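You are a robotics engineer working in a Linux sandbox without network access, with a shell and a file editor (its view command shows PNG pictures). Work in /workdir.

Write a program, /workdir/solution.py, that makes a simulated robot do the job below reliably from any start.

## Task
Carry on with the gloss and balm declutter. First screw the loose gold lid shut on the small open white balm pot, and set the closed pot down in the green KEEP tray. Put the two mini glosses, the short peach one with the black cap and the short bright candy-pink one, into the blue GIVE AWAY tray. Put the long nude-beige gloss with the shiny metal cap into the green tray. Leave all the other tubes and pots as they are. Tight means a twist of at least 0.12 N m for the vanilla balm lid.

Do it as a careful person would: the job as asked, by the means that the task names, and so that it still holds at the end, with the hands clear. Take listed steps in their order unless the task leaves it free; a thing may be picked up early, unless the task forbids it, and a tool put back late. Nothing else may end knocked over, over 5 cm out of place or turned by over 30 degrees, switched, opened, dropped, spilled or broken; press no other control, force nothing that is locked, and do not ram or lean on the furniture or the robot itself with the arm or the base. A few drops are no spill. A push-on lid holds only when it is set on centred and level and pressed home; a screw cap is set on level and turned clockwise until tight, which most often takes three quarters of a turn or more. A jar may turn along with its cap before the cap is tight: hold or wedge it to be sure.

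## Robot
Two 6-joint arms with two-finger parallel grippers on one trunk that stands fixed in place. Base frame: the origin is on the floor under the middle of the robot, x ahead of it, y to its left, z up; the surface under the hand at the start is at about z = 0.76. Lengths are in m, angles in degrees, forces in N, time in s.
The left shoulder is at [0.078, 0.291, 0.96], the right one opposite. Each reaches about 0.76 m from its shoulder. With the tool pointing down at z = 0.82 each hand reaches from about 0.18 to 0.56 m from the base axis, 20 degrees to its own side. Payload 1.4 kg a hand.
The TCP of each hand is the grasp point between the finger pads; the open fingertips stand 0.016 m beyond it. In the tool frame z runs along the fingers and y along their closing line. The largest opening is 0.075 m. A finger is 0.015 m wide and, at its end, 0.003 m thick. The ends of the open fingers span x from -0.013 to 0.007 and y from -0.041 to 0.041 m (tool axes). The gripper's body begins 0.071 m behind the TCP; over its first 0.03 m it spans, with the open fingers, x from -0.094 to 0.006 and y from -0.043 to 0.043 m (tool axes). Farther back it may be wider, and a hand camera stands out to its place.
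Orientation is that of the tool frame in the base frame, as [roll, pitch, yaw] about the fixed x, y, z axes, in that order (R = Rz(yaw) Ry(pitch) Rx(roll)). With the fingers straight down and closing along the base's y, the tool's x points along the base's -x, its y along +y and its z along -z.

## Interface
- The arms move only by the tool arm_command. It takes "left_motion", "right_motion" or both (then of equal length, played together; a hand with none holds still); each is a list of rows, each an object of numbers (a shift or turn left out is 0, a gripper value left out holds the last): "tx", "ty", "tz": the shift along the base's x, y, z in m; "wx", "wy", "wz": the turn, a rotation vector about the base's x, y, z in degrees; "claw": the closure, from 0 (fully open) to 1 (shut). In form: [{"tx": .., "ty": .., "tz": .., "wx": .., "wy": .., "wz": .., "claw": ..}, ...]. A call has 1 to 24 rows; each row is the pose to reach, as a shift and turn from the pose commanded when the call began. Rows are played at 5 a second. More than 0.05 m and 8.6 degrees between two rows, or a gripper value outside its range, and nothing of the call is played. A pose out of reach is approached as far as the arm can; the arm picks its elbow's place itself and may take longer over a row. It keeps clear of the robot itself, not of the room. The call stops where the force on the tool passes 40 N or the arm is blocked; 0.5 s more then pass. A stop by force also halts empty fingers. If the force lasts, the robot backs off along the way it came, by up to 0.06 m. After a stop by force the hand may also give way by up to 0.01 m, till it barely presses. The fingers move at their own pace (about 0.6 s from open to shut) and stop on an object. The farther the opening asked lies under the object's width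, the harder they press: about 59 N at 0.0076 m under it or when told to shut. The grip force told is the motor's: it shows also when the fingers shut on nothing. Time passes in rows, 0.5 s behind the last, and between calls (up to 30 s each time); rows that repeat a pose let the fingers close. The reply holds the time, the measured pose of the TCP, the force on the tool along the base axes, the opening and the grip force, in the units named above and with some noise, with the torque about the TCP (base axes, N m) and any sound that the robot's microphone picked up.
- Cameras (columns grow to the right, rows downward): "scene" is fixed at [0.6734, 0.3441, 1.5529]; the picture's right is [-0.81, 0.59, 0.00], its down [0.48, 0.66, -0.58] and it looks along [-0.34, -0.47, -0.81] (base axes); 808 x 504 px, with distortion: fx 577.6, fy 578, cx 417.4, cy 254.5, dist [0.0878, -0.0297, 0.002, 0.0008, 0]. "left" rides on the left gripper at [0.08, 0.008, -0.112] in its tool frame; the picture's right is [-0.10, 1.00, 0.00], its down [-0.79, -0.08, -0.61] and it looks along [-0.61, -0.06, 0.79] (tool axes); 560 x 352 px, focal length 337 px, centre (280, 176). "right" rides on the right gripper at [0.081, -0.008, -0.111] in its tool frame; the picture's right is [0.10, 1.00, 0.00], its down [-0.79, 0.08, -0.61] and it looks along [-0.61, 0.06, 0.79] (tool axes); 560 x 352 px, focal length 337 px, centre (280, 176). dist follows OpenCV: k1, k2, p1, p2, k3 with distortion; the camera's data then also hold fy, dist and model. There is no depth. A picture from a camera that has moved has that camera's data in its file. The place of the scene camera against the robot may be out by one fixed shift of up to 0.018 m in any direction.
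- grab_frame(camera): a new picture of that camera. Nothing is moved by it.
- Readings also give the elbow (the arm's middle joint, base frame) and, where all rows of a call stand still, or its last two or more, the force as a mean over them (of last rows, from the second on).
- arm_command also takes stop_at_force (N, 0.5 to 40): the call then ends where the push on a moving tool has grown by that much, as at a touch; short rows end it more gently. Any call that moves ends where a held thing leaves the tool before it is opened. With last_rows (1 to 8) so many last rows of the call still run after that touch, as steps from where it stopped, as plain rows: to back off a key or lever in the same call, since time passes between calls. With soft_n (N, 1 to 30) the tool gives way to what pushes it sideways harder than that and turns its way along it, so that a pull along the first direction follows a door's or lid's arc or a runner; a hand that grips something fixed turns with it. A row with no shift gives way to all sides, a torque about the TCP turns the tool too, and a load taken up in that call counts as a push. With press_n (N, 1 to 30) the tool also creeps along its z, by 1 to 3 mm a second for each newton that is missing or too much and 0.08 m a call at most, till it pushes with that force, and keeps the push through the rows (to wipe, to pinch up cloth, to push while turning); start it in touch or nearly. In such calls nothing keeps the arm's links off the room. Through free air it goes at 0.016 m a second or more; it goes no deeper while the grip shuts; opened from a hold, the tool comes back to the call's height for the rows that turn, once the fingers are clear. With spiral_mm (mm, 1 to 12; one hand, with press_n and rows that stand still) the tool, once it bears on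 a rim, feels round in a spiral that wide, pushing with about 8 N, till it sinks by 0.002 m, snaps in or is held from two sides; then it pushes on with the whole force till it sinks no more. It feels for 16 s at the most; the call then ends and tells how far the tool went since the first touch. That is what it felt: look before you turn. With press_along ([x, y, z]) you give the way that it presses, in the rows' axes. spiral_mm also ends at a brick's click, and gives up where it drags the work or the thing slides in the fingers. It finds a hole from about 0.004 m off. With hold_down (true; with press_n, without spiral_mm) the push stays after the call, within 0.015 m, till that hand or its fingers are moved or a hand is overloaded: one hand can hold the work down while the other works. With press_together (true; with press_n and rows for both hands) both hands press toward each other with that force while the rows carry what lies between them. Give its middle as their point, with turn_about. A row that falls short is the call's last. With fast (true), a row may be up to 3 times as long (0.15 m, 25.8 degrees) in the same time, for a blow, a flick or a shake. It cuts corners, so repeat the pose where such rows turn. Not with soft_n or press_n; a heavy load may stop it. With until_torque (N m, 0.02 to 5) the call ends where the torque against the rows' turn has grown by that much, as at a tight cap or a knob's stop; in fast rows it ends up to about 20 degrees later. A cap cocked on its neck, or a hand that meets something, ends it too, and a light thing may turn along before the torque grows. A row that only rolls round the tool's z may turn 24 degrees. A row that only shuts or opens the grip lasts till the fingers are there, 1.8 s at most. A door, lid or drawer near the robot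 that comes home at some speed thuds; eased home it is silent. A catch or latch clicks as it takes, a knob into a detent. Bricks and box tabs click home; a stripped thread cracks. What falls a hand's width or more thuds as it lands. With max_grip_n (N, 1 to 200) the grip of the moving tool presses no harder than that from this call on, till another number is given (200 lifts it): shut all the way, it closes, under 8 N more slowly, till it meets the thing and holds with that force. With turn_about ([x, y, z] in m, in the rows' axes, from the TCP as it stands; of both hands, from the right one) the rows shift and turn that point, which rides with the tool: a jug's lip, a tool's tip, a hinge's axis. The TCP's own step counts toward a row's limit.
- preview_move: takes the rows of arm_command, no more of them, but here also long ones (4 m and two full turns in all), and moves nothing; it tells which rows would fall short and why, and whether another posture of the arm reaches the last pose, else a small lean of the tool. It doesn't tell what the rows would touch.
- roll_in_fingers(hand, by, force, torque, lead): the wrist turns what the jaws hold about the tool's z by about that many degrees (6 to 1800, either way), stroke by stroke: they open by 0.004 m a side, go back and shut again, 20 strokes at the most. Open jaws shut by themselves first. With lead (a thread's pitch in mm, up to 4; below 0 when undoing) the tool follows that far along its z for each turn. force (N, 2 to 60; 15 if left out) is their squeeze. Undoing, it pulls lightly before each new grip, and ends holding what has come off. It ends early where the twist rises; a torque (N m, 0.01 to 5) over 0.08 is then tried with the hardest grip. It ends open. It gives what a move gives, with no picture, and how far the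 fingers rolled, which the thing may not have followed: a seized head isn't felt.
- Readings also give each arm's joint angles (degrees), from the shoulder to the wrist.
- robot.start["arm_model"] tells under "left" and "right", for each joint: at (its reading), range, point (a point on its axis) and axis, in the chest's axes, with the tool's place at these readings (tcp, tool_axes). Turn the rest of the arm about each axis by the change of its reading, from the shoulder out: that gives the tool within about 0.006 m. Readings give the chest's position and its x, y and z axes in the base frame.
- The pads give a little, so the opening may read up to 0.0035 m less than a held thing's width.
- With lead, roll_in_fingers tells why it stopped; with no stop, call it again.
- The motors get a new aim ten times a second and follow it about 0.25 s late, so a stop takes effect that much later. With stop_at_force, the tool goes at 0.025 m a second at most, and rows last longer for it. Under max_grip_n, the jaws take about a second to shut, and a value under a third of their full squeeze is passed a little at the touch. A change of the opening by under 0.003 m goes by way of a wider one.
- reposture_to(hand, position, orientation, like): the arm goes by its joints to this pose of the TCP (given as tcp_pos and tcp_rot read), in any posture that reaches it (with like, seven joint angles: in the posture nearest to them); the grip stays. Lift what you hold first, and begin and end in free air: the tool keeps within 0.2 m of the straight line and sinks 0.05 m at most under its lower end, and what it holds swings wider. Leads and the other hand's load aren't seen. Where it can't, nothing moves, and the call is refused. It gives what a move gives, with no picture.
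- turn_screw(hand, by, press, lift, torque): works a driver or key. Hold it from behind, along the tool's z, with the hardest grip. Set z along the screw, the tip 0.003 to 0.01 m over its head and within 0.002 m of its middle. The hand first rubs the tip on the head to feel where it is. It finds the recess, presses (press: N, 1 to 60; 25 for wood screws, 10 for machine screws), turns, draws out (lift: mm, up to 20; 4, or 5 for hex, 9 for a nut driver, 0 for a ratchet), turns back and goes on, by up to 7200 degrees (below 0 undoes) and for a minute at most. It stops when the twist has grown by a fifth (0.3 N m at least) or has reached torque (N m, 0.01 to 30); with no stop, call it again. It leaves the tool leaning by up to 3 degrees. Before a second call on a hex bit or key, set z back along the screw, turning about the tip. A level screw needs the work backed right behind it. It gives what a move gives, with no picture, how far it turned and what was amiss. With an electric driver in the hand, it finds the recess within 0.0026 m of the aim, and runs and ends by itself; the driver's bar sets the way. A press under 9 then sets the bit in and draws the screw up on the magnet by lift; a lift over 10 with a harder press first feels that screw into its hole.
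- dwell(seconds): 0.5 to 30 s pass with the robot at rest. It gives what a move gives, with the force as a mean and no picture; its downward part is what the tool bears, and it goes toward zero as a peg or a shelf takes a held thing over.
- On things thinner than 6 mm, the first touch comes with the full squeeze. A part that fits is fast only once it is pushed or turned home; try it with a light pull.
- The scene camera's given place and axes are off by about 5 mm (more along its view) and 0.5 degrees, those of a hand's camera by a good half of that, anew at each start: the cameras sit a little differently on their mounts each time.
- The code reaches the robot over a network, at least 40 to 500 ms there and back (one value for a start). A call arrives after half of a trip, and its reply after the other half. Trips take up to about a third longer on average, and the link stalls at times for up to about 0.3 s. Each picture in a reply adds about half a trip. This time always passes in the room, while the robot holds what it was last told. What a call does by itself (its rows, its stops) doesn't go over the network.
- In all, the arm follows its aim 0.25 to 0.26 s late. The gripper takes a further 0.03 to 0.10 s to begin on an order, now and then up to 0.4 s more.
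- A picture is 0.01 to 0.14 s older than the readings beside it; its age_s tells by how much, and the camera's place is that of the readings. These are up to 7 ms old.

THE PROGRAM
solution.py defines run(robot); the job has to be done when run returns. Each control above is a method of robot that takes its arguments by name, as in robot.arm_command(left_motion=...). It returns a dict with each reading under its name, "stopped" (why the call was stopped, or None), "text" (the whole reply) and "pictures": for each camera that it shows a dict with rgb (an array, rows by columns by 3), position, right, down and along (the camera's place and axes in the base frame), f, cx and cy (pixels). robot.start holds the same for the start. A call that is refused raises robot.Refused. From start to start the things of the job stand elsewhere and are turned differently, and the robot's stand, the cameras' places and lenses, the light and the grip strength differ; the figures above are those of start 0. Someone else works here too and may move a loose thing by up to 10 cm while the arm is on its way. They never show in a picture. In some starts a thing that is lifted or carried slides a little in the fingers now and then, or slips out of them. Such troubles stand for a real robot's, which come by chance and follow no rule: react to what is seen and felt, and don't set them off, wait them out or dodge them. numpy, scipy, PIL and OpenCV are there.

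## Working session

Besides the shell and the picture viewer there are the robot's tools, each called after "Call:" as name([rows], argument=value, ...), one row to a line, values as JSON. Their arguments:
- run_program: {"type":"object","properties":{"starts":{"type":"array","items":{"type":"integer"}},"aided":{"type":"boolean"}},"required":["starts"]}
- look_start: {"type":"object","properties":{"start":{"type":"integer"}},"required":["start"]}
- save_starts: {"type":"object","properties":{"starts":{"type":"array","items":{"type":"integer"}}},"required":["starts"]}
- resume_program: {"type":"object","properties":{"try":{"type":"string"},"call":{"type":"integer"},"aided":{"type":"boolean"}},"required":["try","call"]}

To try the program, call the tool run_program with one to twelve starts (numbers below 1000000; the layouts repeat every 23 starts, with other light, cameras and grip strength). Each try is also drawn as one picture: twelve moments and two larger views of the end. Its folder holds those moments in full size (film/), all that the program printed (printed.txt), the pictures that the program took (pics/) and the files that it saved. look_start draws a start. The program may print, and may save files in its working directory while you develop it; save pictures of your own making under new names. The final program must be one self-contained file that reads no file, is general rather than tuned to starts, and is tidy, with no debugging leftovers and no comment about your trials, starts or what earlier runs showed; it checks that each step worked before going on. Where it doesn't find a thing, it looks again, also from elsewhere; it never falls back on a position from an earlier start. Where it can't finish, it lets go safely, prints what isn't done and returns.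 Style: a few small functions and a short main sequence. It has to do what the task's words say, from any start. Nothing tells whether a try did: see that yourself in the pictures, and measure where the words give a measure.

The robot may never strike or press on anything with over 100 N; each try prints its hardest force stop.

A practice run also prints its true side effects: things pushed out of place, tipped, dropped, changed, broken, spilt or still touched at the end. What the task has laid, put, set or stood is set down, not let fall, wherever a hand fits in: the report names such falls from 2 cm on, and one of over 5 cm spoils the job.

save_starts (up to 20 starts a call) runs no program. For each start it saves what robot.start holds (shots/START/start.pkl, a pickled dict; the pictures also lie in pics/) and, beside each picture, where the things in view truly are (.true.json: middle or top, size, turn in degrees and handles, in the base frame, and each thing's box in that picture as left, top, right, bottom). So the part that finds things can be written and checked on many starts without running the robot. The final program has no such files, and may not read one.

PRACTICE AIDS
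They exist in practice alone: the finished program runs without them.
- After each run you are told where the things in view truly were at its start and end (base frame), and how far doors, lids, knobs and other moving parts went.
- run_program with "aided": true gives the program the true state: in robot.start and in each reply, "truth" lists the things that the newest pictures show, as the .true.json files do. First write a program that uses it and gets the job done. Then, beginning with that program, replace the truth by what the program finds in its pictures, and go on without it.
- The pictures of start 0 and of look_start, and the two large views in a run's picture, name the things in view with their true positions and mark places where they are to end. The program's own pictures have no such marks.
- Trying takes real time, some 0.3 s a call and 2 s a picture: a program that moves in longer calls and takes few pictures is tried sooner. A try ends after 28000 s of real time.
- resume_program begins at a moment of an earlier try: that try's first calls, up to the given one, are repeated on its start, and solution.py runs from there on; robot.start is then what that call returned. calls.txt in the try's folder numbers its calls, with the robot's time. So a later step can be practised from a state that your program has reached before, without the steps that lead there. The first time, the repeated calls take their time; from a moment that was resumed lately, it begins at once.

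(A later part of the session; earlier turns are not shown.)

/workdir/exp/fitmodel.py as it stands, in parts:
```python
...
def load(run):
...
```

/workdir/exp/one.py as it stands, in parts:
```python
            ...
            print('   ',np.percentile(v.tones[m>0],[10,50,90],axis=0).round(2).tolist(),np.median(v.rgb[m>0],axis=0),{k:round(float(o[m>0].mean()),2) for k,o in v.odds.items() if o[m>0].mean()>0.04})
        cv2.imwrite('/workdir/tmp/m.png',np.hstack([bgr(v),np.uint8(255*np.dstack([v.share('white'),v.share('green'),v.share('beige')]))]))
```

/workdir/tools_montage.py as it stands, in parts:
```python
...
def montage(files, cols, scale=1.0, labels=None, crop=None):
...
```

Call:
run_program(starts=[212,213,214,215,216,217,218,219,220,227,228,230])

```text
start 212: the program ran to its end; ended at 671 s after 385 calls; force stops 0; side effects: none; picture: runs/050_start212/film.png
truly, at the start (base frame, m): vanilla balm pot middle [0.486, 0.009, 0.768], turned -150.0 degrees; keep tray top [0.382, -0.317, 0.764], turned -72.0 degrees; peach mini lip gloss middle [0.59, 0.113, 0.767], turned -39.0 degrees; give away tray middle [0.477, 0.153, 0.774], turned -109.0 degrees; pink mini lip gloss middle [0.601, 0.103, 0.766], turned -39.0 degrees; nude lip gloss middle [0.529, -0.215, 0.767], turned -174.0 degrees; keep tray middle [0.382, -0.317, 0.774], turned -72.0 degrees; nude lip gloss wand middle [0.531, -0.234, 0.767], turned -174.0 degrees; vanilla balm lid middle [0.52, -0.09, 0.764], turned -90.0 degrees; clear lip gloss wand middle [0.603, -0.221, 0.767], turned 176.0 degrees; clear lip gloss middle [0.604, -0.202, 0.767], turned 176.0 degrees; coral lip gloss middle [0.617, -0.232, 0.767], turned -4.0 degrees; coral lip gloss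 wand middle [0.619, -0.214, 0.767], turned -4.0 degrees; slim cherry lipstick middle [0.62, -0.096, 0.766], turned -22.0 degrees; swatch tile middle [0.58, 0.405, 0.763], turned -87.0 degrees; orchid shimmer lip gloss middle [0.675, -0.221, 0.771], turned -14.0 degrees
truly, at the end (base frame, m): vanilla balm pot middle [0.406, -0.345, 0.772], turned -131.0 degrees; keep tray top [0.382, -0.317, 0.764], turned -72.0 degrees; peach mini lip gloss middle [0.461, 0.157, 0.771], turned -20.0 degrees; give away tray middle [0.477, 0.153, 0.774], turned -109.0 degrees; pink mini lip gloss middle [0.487, 0.126, 0.77], turned -18.0 degrees; nude lip gloss middle [0.365, -0.338, 0.771], turned 18.0 degrees; keep tray middle [0.382, -0.317, 0.774], turned -72.0 degrees; nude lip gloss wand middle [0.359, -0.32, 0.771], turned 18.0 degrees; vanilla balm lid middle [0.406, -0.345, 0.779], turned -149.0 degrees; glass of water middle [0.5, -0.6, 0.806], turned -90.0 degrees; peach mini lip gloss wand middle [0.467, 0.172, 0.771], turned -20.0 degrees; swatch tile middle [0.58, 0.405, 0.763], turned -87.0 degrees; makeup brush middle [0.56, -0.49, 0.776], turned -10.0 degrees; pink mini lip gloss wand middle [0.491, 0.137, 0.77], turned -18.0 degrees; clear lip gloss wand middle [0.603, -0.221, 0.767], turned 176.0 degrees; coral lip gloss middle [0.617, -0.232, 0.767], turned -4.0 degrees

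start 213: the program ran to its end; ended at 699 s after 382 calls; force stops 0; side effects: none; picture: runs/050_start213/film.png
truly, at the start (base frame, m): vanilla balm pot middle [0.522, 0.19, 0.768], turned 137.0 degrees; keep tray top [0.386, -0.098, 0.764], turned -35.0 degrees; peach mini lip gloss middle [0.59, 0.213, 0.767], turned -39.0 degrees; give away tray middle [0.381, 0.347, 0.774], turned 1.0 degrees; pink mini lip gloss middle [0.601, 0.203, 0.766], turned -39.0 degrees; nude lip gloss middle [0.529, -0.115, 0.767], turned -174.0 degrees; keep tray middle [0.386, -0.098, 0.774], turned -35.0 degrees; vanilla balm lid middle [0.52, 0.01, 0.764], turned -90.0 degrees; nude lip gloss wand middle [0.531, -0.134, 0.767], turned -174.0 degrees; peach mini lip gloss wand middle [0.6, 0.225, 0.767], turned -39.0 degrees; pink mini lip gloss wand middle [0.609, 0.213, 0.766], turned -39.0 degrees; dusty rose lip gloss middle [0.619, 0.203, 0.767], turned -40.0 degrees; plum lip gloss middle [0.627, 0.189, 0.767], turned -40.0 degrees; dusty rose lip gloss wand middle [0.63, 0.216, 0.767], turned -40.0 degrees; pearl lip oil middle [0.636, 0.158, 0.769], turned -40.0 degrees; slim lilac lip gloss middle [0.641, 0.186, 0.765], turned -41.0 degrees
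truly, at the end (base frame, m): vanilla balm pot middle [0.423, -0.104, 0.772], turned 169.0 degrees; keep tray top [0.386, -0.098, 0.764], turned -35.0 degrees; peach mini lip gloss middle [0.382, 0.331, 0.771], turned 94.0 degrees; give away tray middle [0.381, 0.347, 0.774], turned 1.0 degrees; pink mini lip gloss middle [0.399, 0.364, 0.77], turned 93.0 degrees; nude lip gloss middle [0.358, -0.105, 0.771], turned -125.0 degrees; keep tray middle [0.386, -0.098, 0.774], turned -35.0 degrees; peach mini lip gloss wand middle [0.366, 0.329, 0.771], turned 94.0 degrees; pink mini lip gloss wand middle [0.387, 0.363, 0.77], turned 93.0 degrees; glass of water middle [0.5, -0.5, 0.806], turned -90.0 degrees; nude lip gloss wand middle [0.374, -0.116, 0.771], turned -125.0 degrees; vanilla balm lid middle [0.423, -0.104, 0.779], turned -37.0 degrees; makeup brush middle [0.56, -0.39, 0.776], turned -10.0 degrees; swatch tile middle [0.58, 0.505, 0.763], turned -87.0 degrees

start 214: the program ran to its end; ended at 1269 s after 703 calls; force stops 1, the hardest at 40 N; side effects: tray keep was pushed out of place; picture: runs/050_start214/film.png
truly, at the start (base frame, m): vanilla balm pot middle [0.501, 0.144, 0.768], turned 24.0 degrees; keep tray top [0.406, -0.208, 0.764], turned 166.0 degrees; peach mini lip gloss middle [0.59, 0.163, 0.767], turned -39.0 degrees; give away tray middle [0.364, 0.279, 0.774], turned -100.0 degrees; pink mini lip gloss middle [0.601, 0.153, 0.766], turned -39.0 degrees; nude lip gloss middle [0.529, -0.165, 0.767], turned -174.0 degrees; keep tray middle [0.406, -0.208, 0.774], turned 166.0 degrees; nude lip gloss wand middle [0.531, -0.184, 0.767], turned -174.0 degrees; vanilla balm lid middle [0.52, -0.04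, 0.764], turned -90.0 degrees; clear lip gloss middle [0.604, -0.152, 0.767], turned 176.0 degrees; clear lip gloss wand middle [0.603, -0.171, 0.767], turned 176.0 degrees; coral lip gloss middle [0.617, -0.182, 0.767], turned -4.0 degrees; coral lip gloss wand middle [0.619, -0.164, 0.767], turned -4.0 degrees; swatch tile middle [0.58, 0.455, 0.763], turned -87.0 degrees; slim cherry lipstick middle [0.62, -0.046, 0.766], turned -22.0 degrees; slim cherry lipstick cap middle [0.638, -0.001, 0.766], turned -22.0 degrees
truly, at the end (base frame, m): vanilla balm pot middle [0.528, -0.202, 0.772], turned 61.0 degrees; keep tray top [0.502, -0.222, 0.764], turned -173.0 degrees; peach mini lip gloss middle [0.394, 0.253, 0.771], turned 4.0 degrees; give away tray middle [0.364, 0.279, 0.774], turned -100.0 degrees; pink mini lip gloss middle [0.344, 0.285, 0.77], turned -9.0 degrees; nude lip gloss middle [0.588, -0.16, 0.767], turned 7.0 degrees; keep tray middle [0.502, -0.222, 0.774], turned -173.0 degrees; pink mini lip gloss wand middle [0.346, 0.298, 0.77], turned -9.0 degrees; peach mini lip gloss wand middle [0.393, 0.269, 0.771], turned 4.0 degrees; glass of water middle [0.5, -0.55, 0.806], turned -90.0 degrees; vanilla balm lid middle [0.528, -0.202, 0.779], turned -22.0 degrees; makeup brush middle [0.56, -0.44, 0.776], turned -10.0 degrees; swatch tile middle [0.58, 0.455, 0.763], turned -87.0 degrees; nude lip gloss wand middle [0.591, -0.179, 0.767], turned 7.0 degrees
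Trying again: the fingers do not get round the nude gloss
Trying again: the fingers do not get round the nude gloss
Trying again: the fingers do not get round the nude gloss
Trying again: the fingers do not get round the nude gloss
Trying again: the fingers do not get round the nude gloss
Trying again: the fingers missed the nude gloss
Trying again: the fingers missed the nude gloss
Trying again: the fingers do not get round the nude gloss
Trying again: the nude gloss is not to be seen
Trying again: the nude gloss is not to be seen
Not done: the nude gloss is not in the green tray.

start 215: the program ran to its end; ended at 791 s after 408 calls; force stops 0; side effects: none; picture: runs/050_start215/film.png
truly, at the start (base frame, m): vanilla balm pot middle [0.475, 0.1, 0.768], turned 133.0 degrees; keep tray top [0.382, -0.086, 0.764], turned 108.0 degrees; peach mini lip gloss middle [0.59, 0.213, 0.767], turned -39.0 degrees; give away tray middle [0.297, 0.181, 0.774], turned 18.0 degrees; pink mini lip gloss middle [0.601, 0.203, 0.766], turned -39.0 degrees; nude lip gloss middle [0.529, -0.115, 0.767], turned -174.0 degrees; keep tray middle [0.382, -0.086, 0.774], turned 108.0 degrees; vanilla balm lid middle [0.52, 0.01, 0.764], turned -90.0 degrees; peach mini lip gloss wand middle [0.6, 0.225, 0.767], turned -39.0 degrees; dusty rose lip gloss middle [0.619, 0.203, 0.767], turned -40.0 degrees; pink mini lip gloss wand middle [0.609, 0.213, 0.766], turned -39.0 degrees; plum lip gloss middle [0.627, 0.189, 0.767], turned -40.0 degrees; pearl lip oil middle [0.636, 0.158, 0.769], turned -40.0 degrees; slim lilac lip gloss middle [0.641, 0.186, 0.765], turned -41.0 degrees; dusty rose lip gloss wand middle [0.63, 0.216, 0.767], turned -40.0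 degrees; nude lip gloss wand middle [0.531, -0.134, 0.767], turned -174.0 degrees
truly, at the end (base frame, m): vanilla balm pot middle [0.347, -0.06, 0.772], turned 154.0 degrees; keep tray top [0.377, -0.086, 0.764], turned 108.0 degrees; peach mini lip gloss middle [0.278, 0.155, 0.771], turned -73.0 degrees; give away tray middle [0.297, 0.181, 0.774], turned 18.0 degrees; pink mini lip gloss middle [0.288, 0.199, 0.77], turned -73.0 degrees; nude lip gloss middle [0.399, -0.093, 0.771], turned 18.0 degrees; keep tray middle [0.377, -0.086, 0.774], turned 108.0 degrees; pink mini lip gloss wand middle [0.3, 0.203, 0.77], turned -73.0 degrees; peach mini lip gloss wand middle [0.293, 0.16, 0.771], turned -73.0 degrees; glass of water middle [0.5, -0.5, 0.806], turned -90.0 degrees; makeup brush middle [0.56, -0.39, 0.776], turned -10.0 degrees; swatch tile middle [0.58, 0.505, 0.763], turned -87.0 degrees; vanilla balm lid middle [0.347, -0.06, 0.779], turned -92.0 degrees; nude lip gloss wand middle [0.393, -0.075, 0.771], turned 18.0 degrees

start 216: the program ran to its end; ended at 968 s after 442 calls; force stops 1, the hardest at 40 N; side effects: none; picture: runs/050_start216/film.png
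truly, at the start (base frame, m): vanilla balm pot middle [0.459, -0.09, 0.768], turned -155.0 degrees; keep tray top [0.287, -0.12, 0.764], turned 89.0 degrees; peach mini lip gloss middle [0.59, 0.063, 0.767], turned -39.0 degrees; give away tray middle [0.323, 0.101, 0.774], turned -89.0 degrees; pink mini lip gloss middle [0.601, 0.053, 0.766], turned -39.0 degrees; nude lip gloss middle [0.529, -0.265, 0.767], turned -174.0 degrees; keep tray middle [0.287, -0.12, 0.774], turned 89.0 degrees; vanilla balm lid middle [0.52, -0.14, 0.764], turned -90.0 degrees; peach mini lip gloss wand middle [0.6, 0.075, 0.767], turned -39.0 degrees; pink mini lip gloss wand middle [0.609, 0.063, 0.766], turned -39.0 degrees; dusty rose lip gloss middle [0.619, 0.053, 0.767], turned -40.0 degrees; plum lip gloss middle [0.627, 0.039, 0.767], turned -40.0 degrees; nude lip gloss wand middle [0.531, -0.284, 0.767], turned -174.0 degrees; dusty rose lip gloss wand middle [0.63, 0.066, 0.767], turned -40.0 degrees; pearl lip oil middle [0.636, 0.008, 0.769], turned -40.0 degrees; slim lilac lip gloss middle [0.641, 0.036, 0.765], turned -41.0 degrees
truly, at the end (base frame, m): vanilla balm pot middle [0.267, -0.085, 0.772], turned -69.0 degrees; keep tray top [0.287, -0.12, 0.764], turned 89.0 degrees; peach mini lip gloss middle [0.3, 0.098, 0.771], turned 0.0 degrees; give away tray middle [0.323, 0.101, 0.774], turned -89.0 degrees; pink mini lip gloss middle [0.338, 0.08, 0.77], turned 1.0 degrees; nude lip gloss middle [0.309, -0.146, 0.771], turned -1.0 degrees; keep tray middle [0.287, -0.12, 0.774], turned 89.0 degrees; peach mini lip gloss wand middle [0.3, 0.114, 0.771], turned 0.0 degrees; nude lip gloss wand middle [0.309, -0.127, 0.771], turned -1.0 degrees; vanilla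 balm lid middle [0.267, -0.085, 0.779], turned 95.0 degrees; pink mini lip gloss wand middle [0.338, 0.092, 0.77], turned 1.0 degrees; swatch tile middle [0.58, 0.355, 0.763], turned -87.0 degrees; glass of water middle [0.5, -0.65, 0.806], turned -90.0 degrees; clear lip gloss wand middle [0.603, -0.271, 0.767], turned 176.0 degrees; coral lip gloss middle [0.617, -0.282, 0.767], turned -4.0 degrees; clear lip gloss middle [0.604, -0.252, 0.767], turned 176.0 degrees

start 217: the program ran to its end; ended at 725 s after 411 calls; force stops 0; side effects: none; picture: runs/050_start217/film.png
truly, at the start (base frame, m): vanilla balm pot middle [0.426, 0.042, 0.768], turned -75.0 degrees; keep tray top [0.338, -0.254, 0.764], turned 117.0 degrees; peach mini lip gloss middle [0.54, 0.163, 0.767], turned -39.0 degrees; give away tray middle [0.423, 0.234, 0.774], turned 79.0 degrees; pink mini lip gloss middle [0.551, 0.154, 0.766], turned -39.0 degrees; nude lip gloss middle [0.479, -0.165, 0.767], turned -174.0 degrees; keep tray middle [0.338, -0.254, 0.774], turned 117.0 degrees; nude lip gloss wand middle [0.481, -0.184, 0.767], turned -174.0 degrees; vanilla balm lid middle [0.47, -0.04, 0.764], turned -90.0 degrees; clear lip gloss wand middle [0.553, -0.171, 0.767], turned 176.0 degrees; clear lip gloss middle [0.554, -0.152, 0.767], turned 176.0 degrees; coral lip gloss middle [0.567, -0.182, 0.767], turned -4.0 degrees; coral lip gloss wand middle [0.569, -0.163, 0.767], turned -4.0 degrees; peach mini lip gloss wand middle [0.55, 0.175, 0.767], turned -39.0 degrees; dusty rose lip gloss middle [0.569, 0.153, 0.767], turned -40.0 degrees; pink mini lip gloss wand middle [0.559, 0.163, 0.766], turned -39.0 degrees
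truly, at the end (base frame, m): vanilla balm pot middle [0.365, -0.278, 0.772], turned -49.0 degrees; keep tray top [0.338, -0.254, 0.764], turned 117.0 degrees; peach mini lip gloss middle [0.401, 0.235, 0.771], turned -11.0 degrees; give away tray middle [0.423, 0.234, 0.774], turned 79.0 degrees; pink mini lip gloss middle [0.433, 0.209, 0.77], turned -12.0 degrees; nude lip gloss middle [0.322, -0.272, 0.771], turned 27.0 degrees; keep tray middle [0.338, -0.254, 0.774], turned 117.0 degrees; vanilla balm lid middle [0.365, -0.278, 0.779], turned -70.0 degrees; nude lip gloss wand middle [0.313, -0.255, 0.771], turned 27.0 degrees; peach mini lip gloss wand middle [0.404, 0.251, 0.771], turned -11.0 degrees; glass of water middle [0.45, -0.55, 0.806], turned -90.0 degrees; pink mini lip gloss wand middle [0.435, 0.221, 0.77], turned -12.0 degrees; swatch tile middle [0.53, 0.455, 0.763], turned -87.0 degrees; makeup brush middle [0.51, -0.44, 0.776], turned -10.0 degrees; clear lip gloss wand middle [0.553, -0.171, 0.767], turned 176.0 degrees; coral lip gloss middle [0.567, -0.182, 0.767], turned -4.0 degrees

start 218: the program ran to its end; ended at 840 s after 382 calls; force stops 0; side effects: none; picture: runs/050_start218/film.png
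truly, at the start (base frame, m): vanilla balm pot middle [0.51, 0.09, 0.768], turned -22.0 degrees; keep tray top [0.33, -0.218, 0.764], turned 172.0 degrees; peach mini lip gloss middle [0.59, 0.163, 0.767], turned -39.0 degrees; give away tray middle [0.327, 0.087, 0.774], turned 158.0 degrees; pink mini lip gloss middle [0.601, 0.154, 0.766], turned -39.0 degrees; nude lip gloss middle [0.529, -0.165, 0.767], turned -174.0 degrees; keep tray middle [0.33, -0.218, 0.774], turned 172.0 degrees; nude lip gloss wand middle [0.531, -0.184, 0.767], turned -174.0 degrees; vanilla balm lid middle [0.52, -0.04, 0.764], turned -90.0 degrees; clear lip gloss wand middle [0.603, -0.171, 0.767], turned 176.0 degrees; clear lip gloss middle [0.604, -0.152, 0.767], turned 176.0 degrees; coral lip gloss middle [0.617, -0.182, 0.767], turned -4.0 degrees; coral lip gloss wand middle [0.619, -0.163, 0.767], turned -4.0 degrees; swatch tile middle [0.58, 0.455, 0.763], turned -87.0 degrees; slim cherry lipstick middle [0.62, -0.046, 0.766], turned -22.0 degrees; orchid shimmer lip gloss middle [0.675, -0.171, 0.771], turned -14.0 degrees
truly, at the end (base frame, m): vanilla balm pot middle [0.367, -0.201, 0.772], turned -8.0 degrees; keep tray top [0.33, -0.215, 0.764], turned 173.0 degrees; peach mini lip gloss middle [0.298, 0.082, 0.771], turned -112.0 degrees; give away tray middle [0.327, 0.087, 0.774], turned 158.0 degrees; pink mini lip gloss middle [0.336, 0.103, 0.77], turned -111.0 degrees; nude lip gloss middle [0.348, -0.238, 0.771], turned 82.0 degrees; keep tray middle [0.33, -0.215, 0.774], turned 173.0 degrees; nude lip gloss wand middle [0.33, -0.235, 0.771], turned 82.0 degrees; vanilla balm lid middle [0.367, -0.201, 0.779], turned -36.0 degrees; glass of water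 middle [0.5, -0.55, 0.806], turned -90.0 degrees; pink mini lip gloss wand middle [0.347, 0.099, 0.77], turned -111.0 degrees; peach mini lip gloss wand middle [0.313, 0.076, 0.771], turned -112.0 degrees; makeup brush middle [0.56, -0.44, 0.776], turned -10.0 degrees; swatch tile middle [0.58, 0.455, 0.763], turned -87.0 degrees

start 219: the program ran to its end; ended at 682 s after 387 calls; force stops 0; side effects: none; picture: runs/050_start219/film.png
truly, at the start (base frame, m): vanilla balm pot middle [0.495, 0.07, 0.768], turned 10.0 degrees; keep tray top [0.337, -0.189, 0.764], turned -89.0 degrees; peach mini lip gloss middle [0.59, 0.213, 0.767], turned -39.0 degrees; give away tray middle [0.422, 0.229, 0.774], turned -121.0 degrees; pink mini lip gloss middle [0.601, 0.203, 0.766], turned -39.0 degrees; nude lip gloss middle [0.529, -0.115, 0.767], turned -174.0 degrees; keep tray middle [0.337, -0.189, 0.774], turned -89.0 degrees; nude lip gloss wand middle [0.531, -0.134, 0.767], turned -174.0 degrees; vanilla balm lid middle [0.52, 0.01, 0.764], turned -90.0 degrees; peach mini lip gloss wand middle [0.6, 0.225, 0.767], turned -39.0 degrees; dusty rose lip gloss middle [0.619, 0.203, 0.767], turned -40.0 degrees; pink mini lip gloss wand middle [0.609, 0.213, 0.766], turned -39.0 degrees; plum lip gloss middle [0.627, 0.189, 0.767], turned -40.0 degrees; clear lip gloss wand middle [0.603, -0.121, 0.767], turned 176.0 degrees; clear lip gloss middle [0.604, -0.102, 0.767], turned 176.0 degrees; pearl lip oil middle [0.636, 0.158, 0.769], turned -40.0 degrees
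truly, at the end (base frame, m): vanilla balm pot middle [0.354, -0.23, 0.772], turned 27.0 degrees; keep tray top [0.337, -0.189, 0.764], turned -89.0 degrees; peach mini lip gloss middle [0.403, 0.238, 0.771], turned -32.0 degrees; give away tray middle [0.422, 0.229, 0.774], turned -121.0 degrees; pink mini lip gloss middle [0.424, 0.201, 0.77], turned -29.0 degrees; nude lip gloss middle [0.314, -0.215, 0.771], turned 1.0 degrees; keep tray middle [0.337, -0.189, 0.774], turned -89.0 degrees; vanilla balm lid middle [0.354, -0.23, 0.779], turned -70.0 degrees; peach mini lip gloss wand middle [0.412, 0.252, 0.771], turned -32.0 degrees; nude lip gloss wand middle [0.314, -0.196, 0.771], turned 1.0 degrees; glass of water middle [0.5, -0.5, 0.806], turned -90.0 degrees; pink mini lip gloss wand middle [0.43, 0.211, 0.77], turned -29.0 degrees; makeup brush middle [0.56, -0.39, 0.776], turned -10.0 degrees; swatch tile middle [0.58, 0.505, 0.763], turned -87.0 degrees

start 220: the program ran to its end; ended at 740 s after 392 calls; force stops 0; side effects: none; picture: runs/050_start220/film.png
truly, at the start (base frame, m): vanilla balm pot middle [0.478, 0.041, 0.768], turned -144.0 degrees; keep tray top [0.331, -0.088, 0.764], turned 104.0 degrees; peach mini lip gloss middle [0.59, 0.163, 0.767], turned -39.0 degrees; give away tray middle [0.352, 0.268, 0.774], turned -91.0 degrees; pink mini lip gloss middle [0.601, 0.153, 0.766], turned -39.0 degrees; nude lip gloss middle [0.529, -0.165, 0.767], turned -174.0 degrees; keep tray middle [0.331, -0.088, 0.774], turned 104.0 degrees; vanilla balm lid middle [0.52, -0.04, 0.764], turned -90.0 degrees; nude lip gloss wand middle [0.531, -0.184, 0.767], turned -174.0 degrees; peach mini lip gloss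 wand middle [0.6, 0.175, 0.767], turned -39.0 degrees; dusty rose lip gloss middle [0.619, 0.153, 0.767], turned -40.0 degrees; pink mini lip gloss wand middle [0.609, 0.163, 0.766], turned -39.0 degrees; clear lip gloss middle [0.604, -0.152, 0.767], turned 176.0 degrees; plum lip gloss middle [0.627, 0.139, 0.767], turned -40.0 degrees; clear lip gloss wand middle [0.603, -0.171, 0.767], turned 176.0 degrees; pearl lip oil middle [0.636, 0.108, 0.769], turned -40.0 degrees
truly, at the end (base frame, m): vanilla balm pot middle [0.353, -0.119, 0.772], turned -95.0 degrees; keep tray top [0.331, -0.088, 0.764], turned 104.0 degrees; peach mini lip gloss middle [0.355, 0.242, 0.771], turned -1.0 degrees; give away tray middle [0.352, 0.268, 0.774], turned -91.0 degrees; pink mini lip gloss middle [0.331, 0.271, 0.77], turned 2.0 degrees; nude lip gloss middle [0.306, -0.076, 0.771], turned -166.0 degrees; keep tray middle [0.331, -0.088, 0.774], turned 104.0 degrees; pink mini lip gloss wand middle [0.331, 0.283, 0.77], turned 2.0 degrees; peach mini lip gloss wand middle [0.356, 0.258, 0.771], turned -1.0 degrees; nude lip gloss wand middle [0.311, -0.095, 0.771], turned -166.0 degrees; vanilla balm lid middle [0.353, -0.119, 0.779], turned -24.0 degrees; makeup brush middle [0.56, -0.44, 0.776], turned -10.0 degrees; swatch tile middle [0.58, 0.455, 0.763], turned -87.0 degrees; clear lip gloss wand middle [0.603, -0.171, 0.767], turned 176.0 degrees

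start 227: the program ran to its end; ended at 718 s after 382 calls; force stops 0; side effects: none; picture: runs/050_start227/film.png
truly, at the start (base frame, m): vanilla balm pot middle [0.49, 0.046, 0.768], turned 35.0 degrees; keep tray top [0.366, -0.158, 0.764], turned -81.0 degrees; peach mini lip gloss middle [0.59, 0.163, 0.767], turned -39.0 degrees; give away tray middle [0.312, 0.115, 0.774], turned -59.0 degrees; pink mini lip gloss middle [0.601, 0.153, 0.766], turned -39.0 degrees; nude lip gloss middle [0.529, -0.165, 0.767], turned -174.0 degrees; keep tray middle [0.366, -0.158, 0.774], turned -81.0 degrees; vanilla balm lid middle [0.52, -0.04, 0.764], turned -90.0 degrees; nude lip gloss wand middle [0.531, -0.184, 0.767], turned -174.0 degrees; clear lip gloss middle [0.604, -0.152, 0.767], turned 176.0 degrees; clear lip gloss wand middle [0.603, -0.171, 0.767], turned 176.0 degrees; coral lip gloss wand middle [0.619, -0.164, 0.767], turned -4.0 degrees; coral lip gloss middle [0.617, -0.182, 0.767], turned -4.0 degrees; slim cherry lipstick middle [0.62, -0.046, 0.766], turned -22.0 degrees; slim cherry lipstick cap middle [0.638, -0.001, 0.766], turned -22.0 degrees; orchid shimmer lip gloss middle [0.675, -0.171, 0.771], turned -14.0 degrees
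truly, at the end (base frame, m): vanilla balm pot middle [0.341, -0.126, 0.772], turned 98.0 degrees; keep tray top [0.366, -0.158, 0.764], turned -81.0 degrees; peach mini lip gloss middle [0.34, 0.1, 0.771], turned 33.0 degrees; give away tray middle [0.312, 0.115, 0.774], turned -59.0 degrees; pink mini lip gloss middle [0.292, 0.106, 0.77], turned 32.0 degrees; nude lip gloss middle [0.384, -0.173, 0.771], turned 9.0 degrees; keep tray middle [0.366, -0.158, 0.774], turned -81.0 degrees; pink mini lip gloss wand middle [0.285, 0.116, 0.77], turned 32.0 degrees; peach mini lip gloss wand middle [0.331, 0.114, 0.771], turned 33.0 degrees; vanilla balm lid middle [0.341, -0.126, 0.779], turned -17.0 degrees; nude lip gloss wand middle [0.381, -0.154, 0.771], turned 9.0 degrees; makeup brush middle [0.56, -0.44, 0.776], turned -10.0 degrees; swatch tile middle [0.58, 0.455, 0.763], turned -87.0 degrees

start 228: the program ran to its end; ended at 709 s after 377 calls; force stops 0; side effects: none; picture: runs/050_start228/film.png
truly, at the start (base frame, m): vanilla balm pot middle [0.554, 0.031, 0.768], turned 93.0 degrees; keep tray top [0.383, -0.099, 0.764], turned 64.0 degrees; peach mini lip gloss middle [0.59, 0.163, 0.767], turned -39.0 degrees; give away tray middle [0.385, 0.164, 0.774], turned -144.0 degrees; pink mini lip gloss middle [0.601, 0.153, 0.766], turned -39.0 degrees; nude lip gloss middle [0.529, -0.165, 0.767], turned -174.0 degrees; keep tray middle [0.383, -0.099, 0.774], turned 64.0 degrees; vanilla balm lid middle [0.52, -0.04, 0.764], turned -90.0 degrees; nude lip gloss wand middle [0.531, -0.184, 0.767], turned -174.0 degrees; peach mini lip gloss wand middle [0.6, 0.175, 0.767], turned -39.0 degrees; pink mini lip gloss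 wand middle [0.609, 0.163, 0.766], turned -39.0 degrees; dusty rose lip gloss middle [0.619, 0.153, 0.767], turned -40.0 degrees; plum lip gloss middle [0.627, 0.139, 0.767], turned -40.0 degrees; dusty rose lip gloss wand middle [0.63, 0.166, 0.767], turned -40.0 degrees; pearl lip oil middle [0.636, 0.108, 0.769], turned -40.0 degrees; slim lilac lip gloss middle [0.641, 0.136, 0.765], turned -41.0 degrees
truly, at the end (base frame, m): vanilla balm pot middle [0.381, -0.146, 0.772], turned 135.0 degrees; keep tray top [0.386, -0.104, 0.764], turned 64.0 degrees; peach mini lip gloss middle [0.372, 0.178, 0.771], turned -56.0 degrees; give away tray middle [0.385, 0.164, 0.774], turned -144.0 degrees; pink mini lip gloss middle [0.378, 0.138, 0.77], turned -53.0 degrees; nude lip gloss middle [0.374, -0.084, 0.771], turned 153.0 degrees; keep tray middle [0.386, -0.104, 0.774], turned 64.0 degrees; peach mini lip gloss wand middle [0.385, 0.187, 0.771], turned -56.0 degrees; vanilla balm lid middle [0.381, -0.146, 0.779], turned -42.0 degrees; nude lip gloss wand middle [0.366, -0.101, 0.771], turned 153.0 degrees; pink mini lip gloss wand middle [0.388, 0.145, 0.77], turned -53.0 degrees; makeup brush middle [0.56, -0.44, 0.776], turned -10.0 degrees; swatch tile middle [0.58, 0.455, 0.763], turned -87.0 degrees

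start 230: the program ran to its end; ended at 762 s after 385 calls; force stops 0; side effects: none; picture: runs/050_start230/film.png
truly, at the start (base frame, m): vanilla balm pot middle [0.528, -0.017, 0.768], turned -124.0 degrees; keep tray top [0.367, -0.107, 0.764], turned -92.0 degrees; peach mini lip gloss middle [0.59, 0.113, 0.767], turned -39.0 degrees; give away tray middle [0.447, 0.139, 0.774], turned -150.0 degrees; pink mini lip gloss middle [0.601, 0.103, 0.766], turned -39.0 degrees; nude lip gloss middle [0.529, -0.215, 0.767], turned -174.0 degrees; keep tray middle [0.367, -0.107, 0.774], turned -92.0 degrees; vanilla balm lid middle [0.52, -0.09, 0.764], turned -90.0 degrees; nude lip gloss wand middle [0.531, -0.234, 0.767], turned -174.0 degrees; peach mini lip gloss wand middle [0.6, 0.125, 0.767], turned -39.0 degrees; dusty rose lip gloss middle [0.619, 0.103, 0.767], turned -40.0 degrees; pink mini lip gloss wand middle [0.609, 0.113, 0.766], turned -39.0 degrees; plum lip gloss middle [0.627, 0.089, 0.767], turned -40.0 degrees; clear lip gloss middle [0.604, -0.202, 0.767], turned 176.0 degrees; pearl lip oil middle [0.636, 0.058, 0.769], turned -40.0 degrees; clear lip gloss wand middle [0.603, -0.221, 0.767], turned 176.0 degrees
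truly, at the end (base frame, m): vanilla balm pot middle [0.383, -0.148, 0.772], turned -64.0 degrees; keep tray top [0.37, -0.111, 0.764], turned -93.0 degrees; peach mini lip gloss middle [0.432, 0.113, 0.771], turned -62.0 degrees; give away tray middle [0.447, 0.139, 0.774], turned -150.0 degrees; pink mini lip gloss middle [0.441, 0.155, 0.77], turned -57.0 degrees; nude lip gloss middle [0.35, -0.1, 0.771], turned 177.0 degrees; keep tray middle [0.37, -0.111, 0.774], turned -93.0 degrees; nude lip gloss wand middle [0.349, -0.119, 0.771], turned 177.0 degrees; vanilla balm lid middle [0.383, -0.148, 0.779], turned -114.0 degrees; glass of water middle [0.5, -0.6, 0.806], turned -90.0 degrees; pink mini lip gloss wand middle [0.452, 0.161, 0.77], turned -57.0 degrees; makeup brush middle [0.56, -0.49, 0.776], turned -10.0 degrees; swatch tile middle [0.58, 0.405, 0.763], turned -87.0 degrees; peach mini lip gloss wand middle [0.446, 0.12, 0.771], turned -62.0 degrees; clear lip gloss wand middle [0.603, -0.221, 0.767], turned 176.0 degrees; coral lip gloss middle [0.617, -0.232, 0.767], turned -4.0 degrees
```

View /workdir/runs/050_start214/film.png

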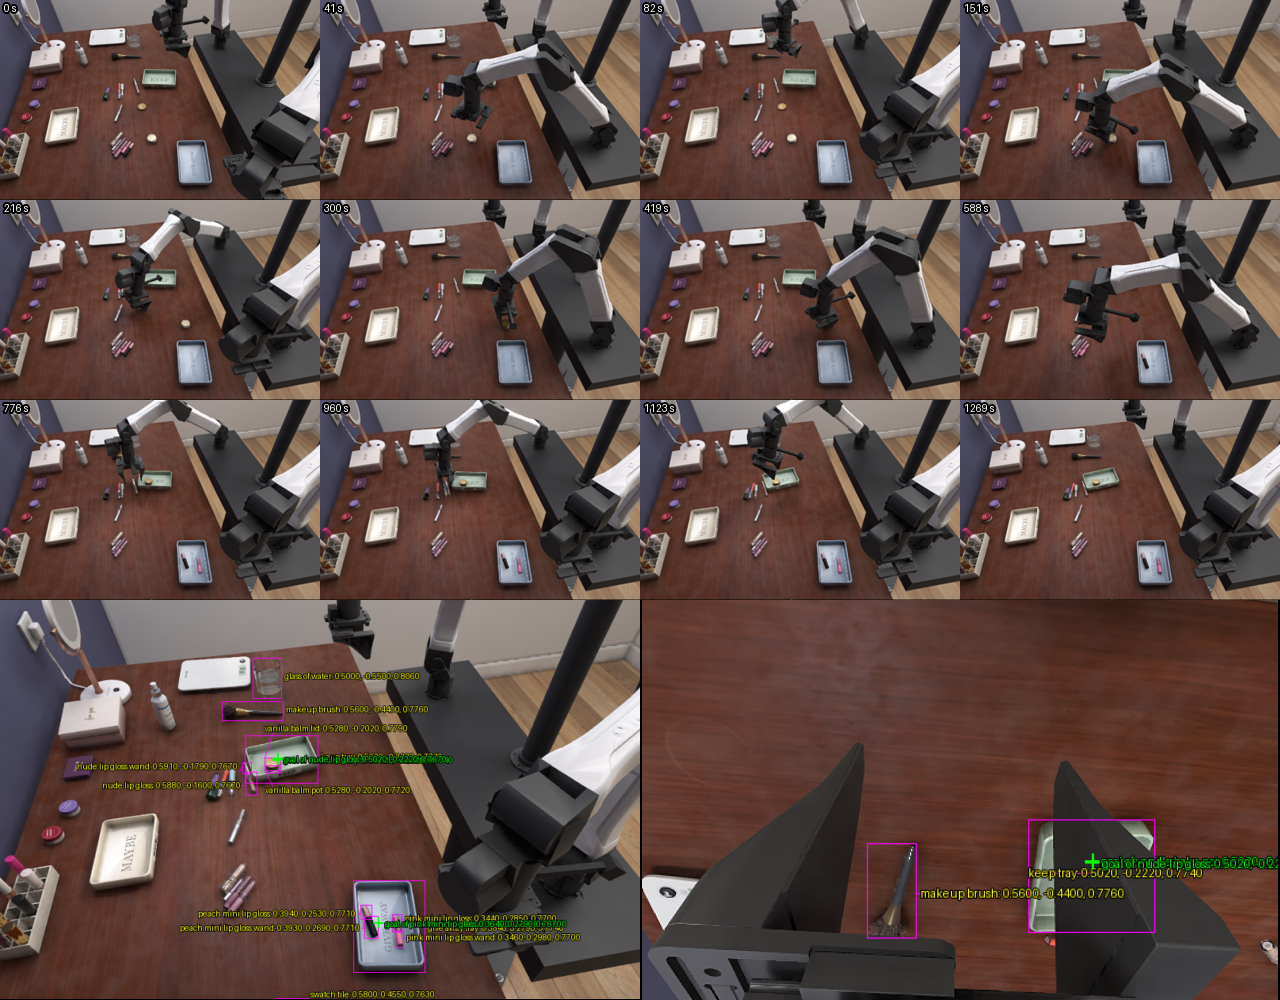

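```bash
cd /workdir/runs/050_start214; ls pics | grep png | tr '\n' ' ' | cut -c1-2200; echo; grep -n grab calls.txt | awk '{printf "%s@%s ", $1, $2}' | sed 's/[0-9]*://g' | cut -c1-2000; cat pics/$(ls pics | grep json | tail -1)
```

```text
000_left.png 000_right.png 000_scene.png 006_left.png 010_left.png 013_left.png 017_left.png 021_left.png 024_left.png 028_left.png 033_left.png 037_left.png 041_left.png 046_right.png 050_right.png 054_right.png 058_right.png 061_right.png 065_right.png 069_right.png 072_right.png 076_right.png 080_right.png 085_left.png 089_left.png 094_left.png 097_left.png 124_right.png 129_right.png 132_right.png 151_right.png 155_right.png 158_right.png 173_left.png 176_left.png 191_left.png 203_left.png 220_left.png 236_left.png 250_left.png 263_left.png 278_right.png 281_right.png 285_right.png 289_right.png 307_right.png 315_right.png 319_left.png 323_left.png 326_left.png 329_left.png 347_left.png 357_left.png 360_left.png 364_left.png 367_left.png 370_left.png 385_left.png 394_left.png 399_right.png 402_right.png 407_right.png 410_right.png 424_right.png 428_right.png 432_right.png 435_right.png 451_right.png 454_right.png 458_left.png 461_left.png 465_right.png 468_right.png 473_right.png 476_right.png 489_right.png 492_right.png 498_right.png 501_right.png 526_right.png 529_right.png 532_right.png 535_right.png 554_right.png 557_right.png 560_right.png 563_right.png 587_right.png 590_right.png 593_right.png 596_right.png 639_right.png 643_right.png 646_right.png 649_right.png 652_right.png 673_right.png 677_right.png 681_right.png 687_right.png 692_left.png 696_left.png 699_left.png 702_left.png 705_left.png 708_left.png 711_left.png 715_left.png 718_left.png 721_left.png 725_right.png 728_right.png 731_right.png 734_right.png 737_right.png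 740_right.png 743_right.png 746_right.png 749_right.png 753_right.png 756_right.png 

5@10.7 8@14.2 11@18.7 14@23.6 17@28.2 20@31.8 23@36.1 27@41.9 30@47.3 33@52.8 37@68.8 40@72.2 43@76.7 46@81.6 49@86.0 52@89.5 55@93.9 58@98.7 61@104.0 64@109.5 68@132.8 71@136.5 75@144.0 78@147.4 101@190.6 105@196.8 108@200.0 125@225.6 128@228.9 131@232.1 144@259.4 147@262.7 160@285.9 171@310.1 186@339.7 201@369.4 214@396.0 225@420.3 239@450.9 242@460.5 246@467.7 249@470.9 266@497.5 274@509.9 278@517.3 281@525.4 284@529.9 287@533.3 304@564.1 314@579.8 317@583.1 320@589.6 323@593.8 326@597.0 340@624.4 349@637.5 354@645.6 357@653.5 361@664.1 364@667.4 378@693.6 381@700.4 385@708.9 388@712.2 403@738.8 406@742.2 410@750.3 413@753.6 417@761.7 420@768.2 424@777.7 427@781.0 440@804.3 443@810.6 448@822.8 451@826.1 475@863.6 478@871.6 481@878.9 484@882.2 502@912.7 505@920.0 508@928.1 511@931.5 534@973.5 537@979.7 540@988.8 543@992.2 585@1062.7 588@1065.9 591@1072.1 594@1079.4 597@1082.7 618@1117.8 621@1124.2 625@1133.3 631@1144.0 636@1155.2 640@1159.5 643@1164.1 646@1169.0 649@1173.4 652@1176.9 655@1181.3 658@1186.0 661@1191.4 664@1196.9 668@1207.1 671@1210.5 674@1215.0 677@1219.9 680@1224.2 683@1227.8 686@1232.1 689@1236.9 692@1242.2 695@1247.8 698@1259.3 
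{"position": [0.4144, -0.206, 0.9725], "right": [-0.306, 0.9519, 0.0178], "down": [0.5628, 0.1659, 0.8098], "along": [0.7679, 0.2578, -0.5864], "f": 336.7, "cx": 280.0, "cy": 176.0, "age_s": 0.036}
```

```bash
cd /workdir; cat tools_montage.py; cat > exp/pics.py <<'E'
# pics.py run n n n ... : montage of a try's own pictures
import sys,glob,cv2
sys.path.insert(0,'/workdir')
from tools_montage import montage
ims=[]
for n in sys.argv[2:]:
    f=glob.glob('/workdir/runs/%s/pics/%03d_*.png'%(sys.argv[1],int(n)))[0]
    im=cv2.resize(cv2.imread(f),(560,352)); cv2.putText(im,f.split('/')[-1][:-4],(5,340),0,0.7,(0,255,255),2); ims.append(im)
n=len(ims); cv2.imwrite('/workdir/tmp/m.png',montage(ims,2 if n<=4 else 3 if n<=9 else 4,1.0 if n<=9 else 0.75))
E
python3 exp/pics.py 050_start214 54 278 307 315 399 402 407 410 428 432 435 468 476 501 535 596
```

```text
import sys, cv2, numpy as np
def montage(files, cols, scale=1.0, labels=None, crop=None):
    ims=[]
    for i,f in enumerate(files):
        im=cv2.imread(f) if isinstance(f,str) else f
        if crop: im=im[crop[1]:crop[3],crop[0]:crop[2]]
        im=cv2.resize(im,None,fx=scale,fy=scale,interpolation=cv2.INTER_CUBIC if scale>1 else cv2.INTER_AREA)
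        if labels: cv2.putText(im,str(labels[i]),(5,18),0,0.6,(0,255,255),2)
        ims.append(im)
    h=max(i.shape[0] for i in ims); w=max(i.shape[1] for i in ims)
    rows=(len(ims)+cols-1)//cols
    out=np.zeros((rows*h,cols*w,3),np.uint8)
    for i,im in enumerate(ims):
        r,c=divmod(i,cols); out[r*h:r*h+im.shape[0],c*w:c*w+im.shape[1]]=im
    return out
```

View /workdir/tmp/m.png

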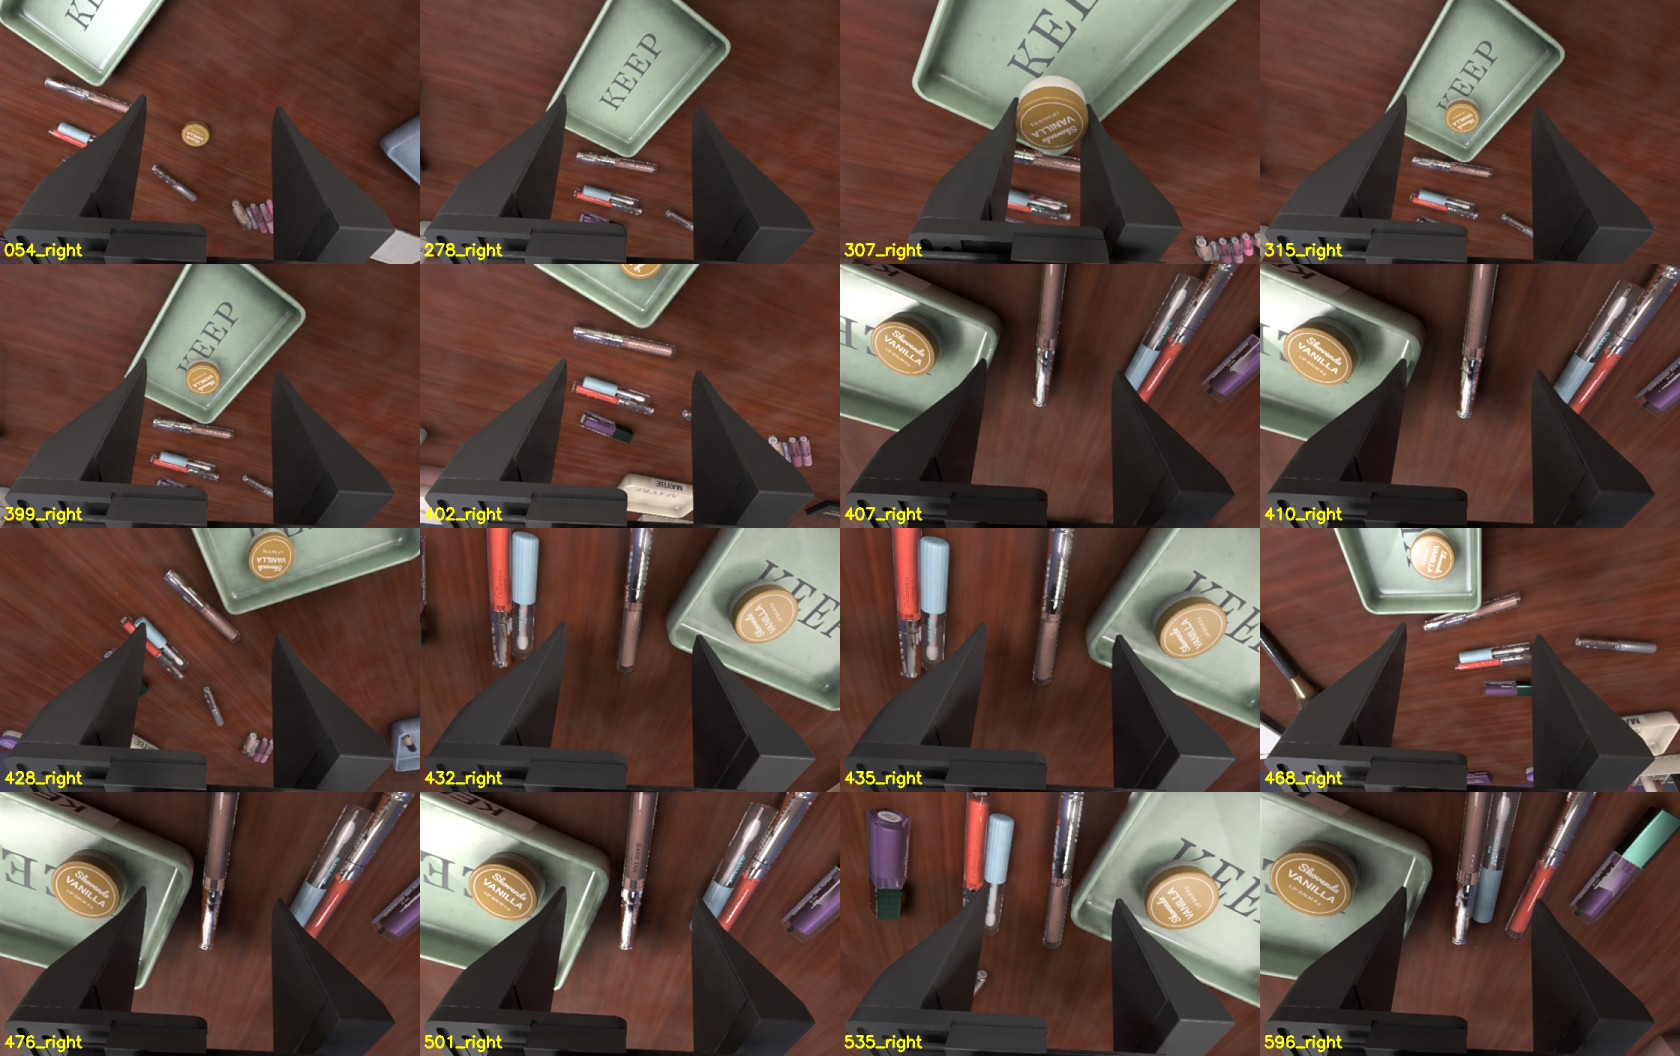

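```bash
cd /workdir/exp; cat > near.py <<'E'
import json,glob,numpy as np
def sd(tr,p):
    a=np.radians(tr['yaw']); R=np.array([[np.cos(a),np.sin(a)],[-np.sin(a),np.cos(a)]])
    q=np.abs((np.array(p)[...,:2]-tr['centre'][:2])@R.T)-[0.073,0.0455]
    return np.linalg.norm(np.maximum(q,0),axis=-1)+np.minimum(q.max(-1),0)-0.012
for s in range(23):
    T={}
    for f in glob.glob('/workdir/shots/%d/**/*.true.json'%s,recursive=True):
        d=json.load(open(f)); d=d if isinstance(d,list) else d.get('things',d)
        for t in d:
            if 'centre' in t: T[t['name']]=t
    if s==0: print(T['keep tray'],T['nude lip gloss'])
    out=[]
    for n in ['vanilla balm pot','vanilla balm lid','peach mini lip gloss','pink mini lip gloss','nude lip gloss']:
        if n not in T: out.append('?'); continue
        t=T[n]; pts=np.array([t['centre']])
        if 'gloss' in n:
            a=np.radians(t['yaw']+90); L=0.055 if 'nude' in n else 0.03
            pts=pts+np.linspace(-L,L,11)[:,None]*[np.cos(a),np.sin(a),0]
        d=np.min([sd(T[k],pts) for k in('keep tray','give away tray') if k in T],axis=0)
        out.append('%s %d'%(n.replace('vanilla balm ','').split()[0],1000*d.min())+(' '+str((1000*d[[0,2,5,8,10]]).round().astype(int).tolist()) if 'nude' in n and d.min()<0.06 else ''))
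    print(s,*out,sep=' | ')
E
python3 near.py
```

```text
{'name': 'keep tray', 'centre': [0.367, -0.107, 0.774], 'size': [0.17, 0.115, 0.028], 'yaw': -92.0, 'tilt': 0, 'foot_top_z': [0.76, 0.788], 'box': [0, 61, 154, 174]} {'name': 'nude lip gloss', 'centre': [0.529, -0.215, 0.767], 'size': [0.014, 0.014, 0.078], 'yaw': -174.0, 'tilt': 90, 'foot_top_z': [0.76, 0.774], 'box': [30, 216, 80, 232]}
0 | pot 102 | lid 94 | peach 46 | pink 61 | nude 100
1 | pot 111 | lid 55 | peach 167 | pink 181 | nude 88
2 | pot 114 | lid 92 | peach 196 | pink 210 | nude 57 [57, 59, 73, 95, 113]
3 | pot 110 | lid 195 | peach 136 | pink 149 | nude 174
4 | pot 55 | lid 151 | peach 154 | pink 165 | nude 140
5 | pot 49 | lid 148 | peach 52 | pink 65 | nude 102
6 | pot 119 | lid 107 | peach 149 | pink 164 | nude 43 [55, 45, 46, 64, 78]
7 | pot 106 | lid 133 | peach 172 | pink 186 | nude 30 [68, 50, 32, 35, 43]
8 | pot 100 | lid 103 | peach 180 | pink 190 | nude 71
9 | pot 113 | lid 175 | peach 189 | pink 200 | nude 180
10 | pot 102 | lid 166 | peach 56 | pink 69 | nude 88
11 | pot 86 | lid 141 | peach 151 | pink 160 | nude 109
12 | pot 90 | lid 152 | peach 90 | pink 105 | nude 135
13 | pot 117 | lid 137 | peach 170 | pink 183 | nude 121
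14 | pot 83 | lid 159 | peach 108 | pink 123 | nude 84
15 | pot 55 | lid 80 | peach 55 | pink 66 | nude 66
16 | pot 212 | lid 152 | peach 172 | pink 186 | nude 122
17 | pot 77 | lid 120 | peach 50 | pink 65 | nude 98
18 | pot 46 | lid 111 | peach 90 | pink 103 | nude 127
19 | pot 122 | lid 149 | peach 87 | pink 101 | nude 77
20 | pot 93 | lid 114 | peach 181 | pink 189 | nude 100
21 | pot 117 | lid 53 | peach 92 | pink 106 | nude 73
22 | pot 97 | lid 81 | peach 88 | pink 103 | nude 44 [51, 45, 49, 68, 85]
```

```bash
cd /workdir; grep -n "best_grip\|plan(\|end_pose\|grip_pose\|grip\[" src/*.py | cut -c1-170; python3 exp/pics.py 050_start214 410 435 132 329
```

```text
src/50_handling.py:76:def grip_pose(thing, place, yaw, lean, roll):
src/50_handling.py:84:def best_grip(arm, thing, place, leans, view=None):
src/50_handling.py:91:        effort = arm.effort(grip_pose(thing, place, yaw, lean, roll))
src/50_handling.py:104:def plan(arm, thing, start, end, view=None):
src/50_handling.py:108:        effort, grip = best_grip(arm, thing, start, [lean], view)
src/50_handling.py:110:            effort += best_grip(arm, thing, end, end_leans(thing, lean))[0]
src/50_handling.py:115:def end_pose(arm, thing, place, grip):
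src/50_handling.py:117:    return grip_pose(thing, place, *best_grip(arm, thing, place, end_leans(thing, grip[1]))[1])
src/50_handling.py:134:        return lambda place: moved(grip_pose(thing, place, *grip), UP * height)
src/50_handling.py:200:    carrier = min(desk.arms, key=lambda other: best_grip(other, thing, place, LEANS)[0] + 25 * (other is not arm))
src/50_handling.py:209:    effort, grip = plan(carrier, thing, desk.places[thing], spot, view)
src/50_handling.py:213:    set_down(carrier, end_pose(carrier, thing, spot, grip))
src/50_handling.py:233:    arm = min(desk.arms, key=lambda arm: plan(arm, thing, desk.find(thing), desk.places[tray] @ slot)[0])
src/50_handling.py:235:    effort, grip = plan(arm, thing, desk.places[thing], desk.places[tray] @ slot, view)
src/50_handling.py:240:    desk.watch(arm, tray, lambda place: lifted(end_pose(arm, thing, place @ slot, grip), CRUISE), 0.015)
src/50_handling.py:241:    set_down(arm, end_pose(arm, thing, desk.places[tray] @ slot, grip))
src/60_lid.py:22:        return end_pose(arm, LID, moved(place, UP * 0.037), grip) @ pose([-0.018, 0, 0])
src/60_lid.py:25:    grip = plan(arm, LID, desk.places[LID], expected, view)[1]
```

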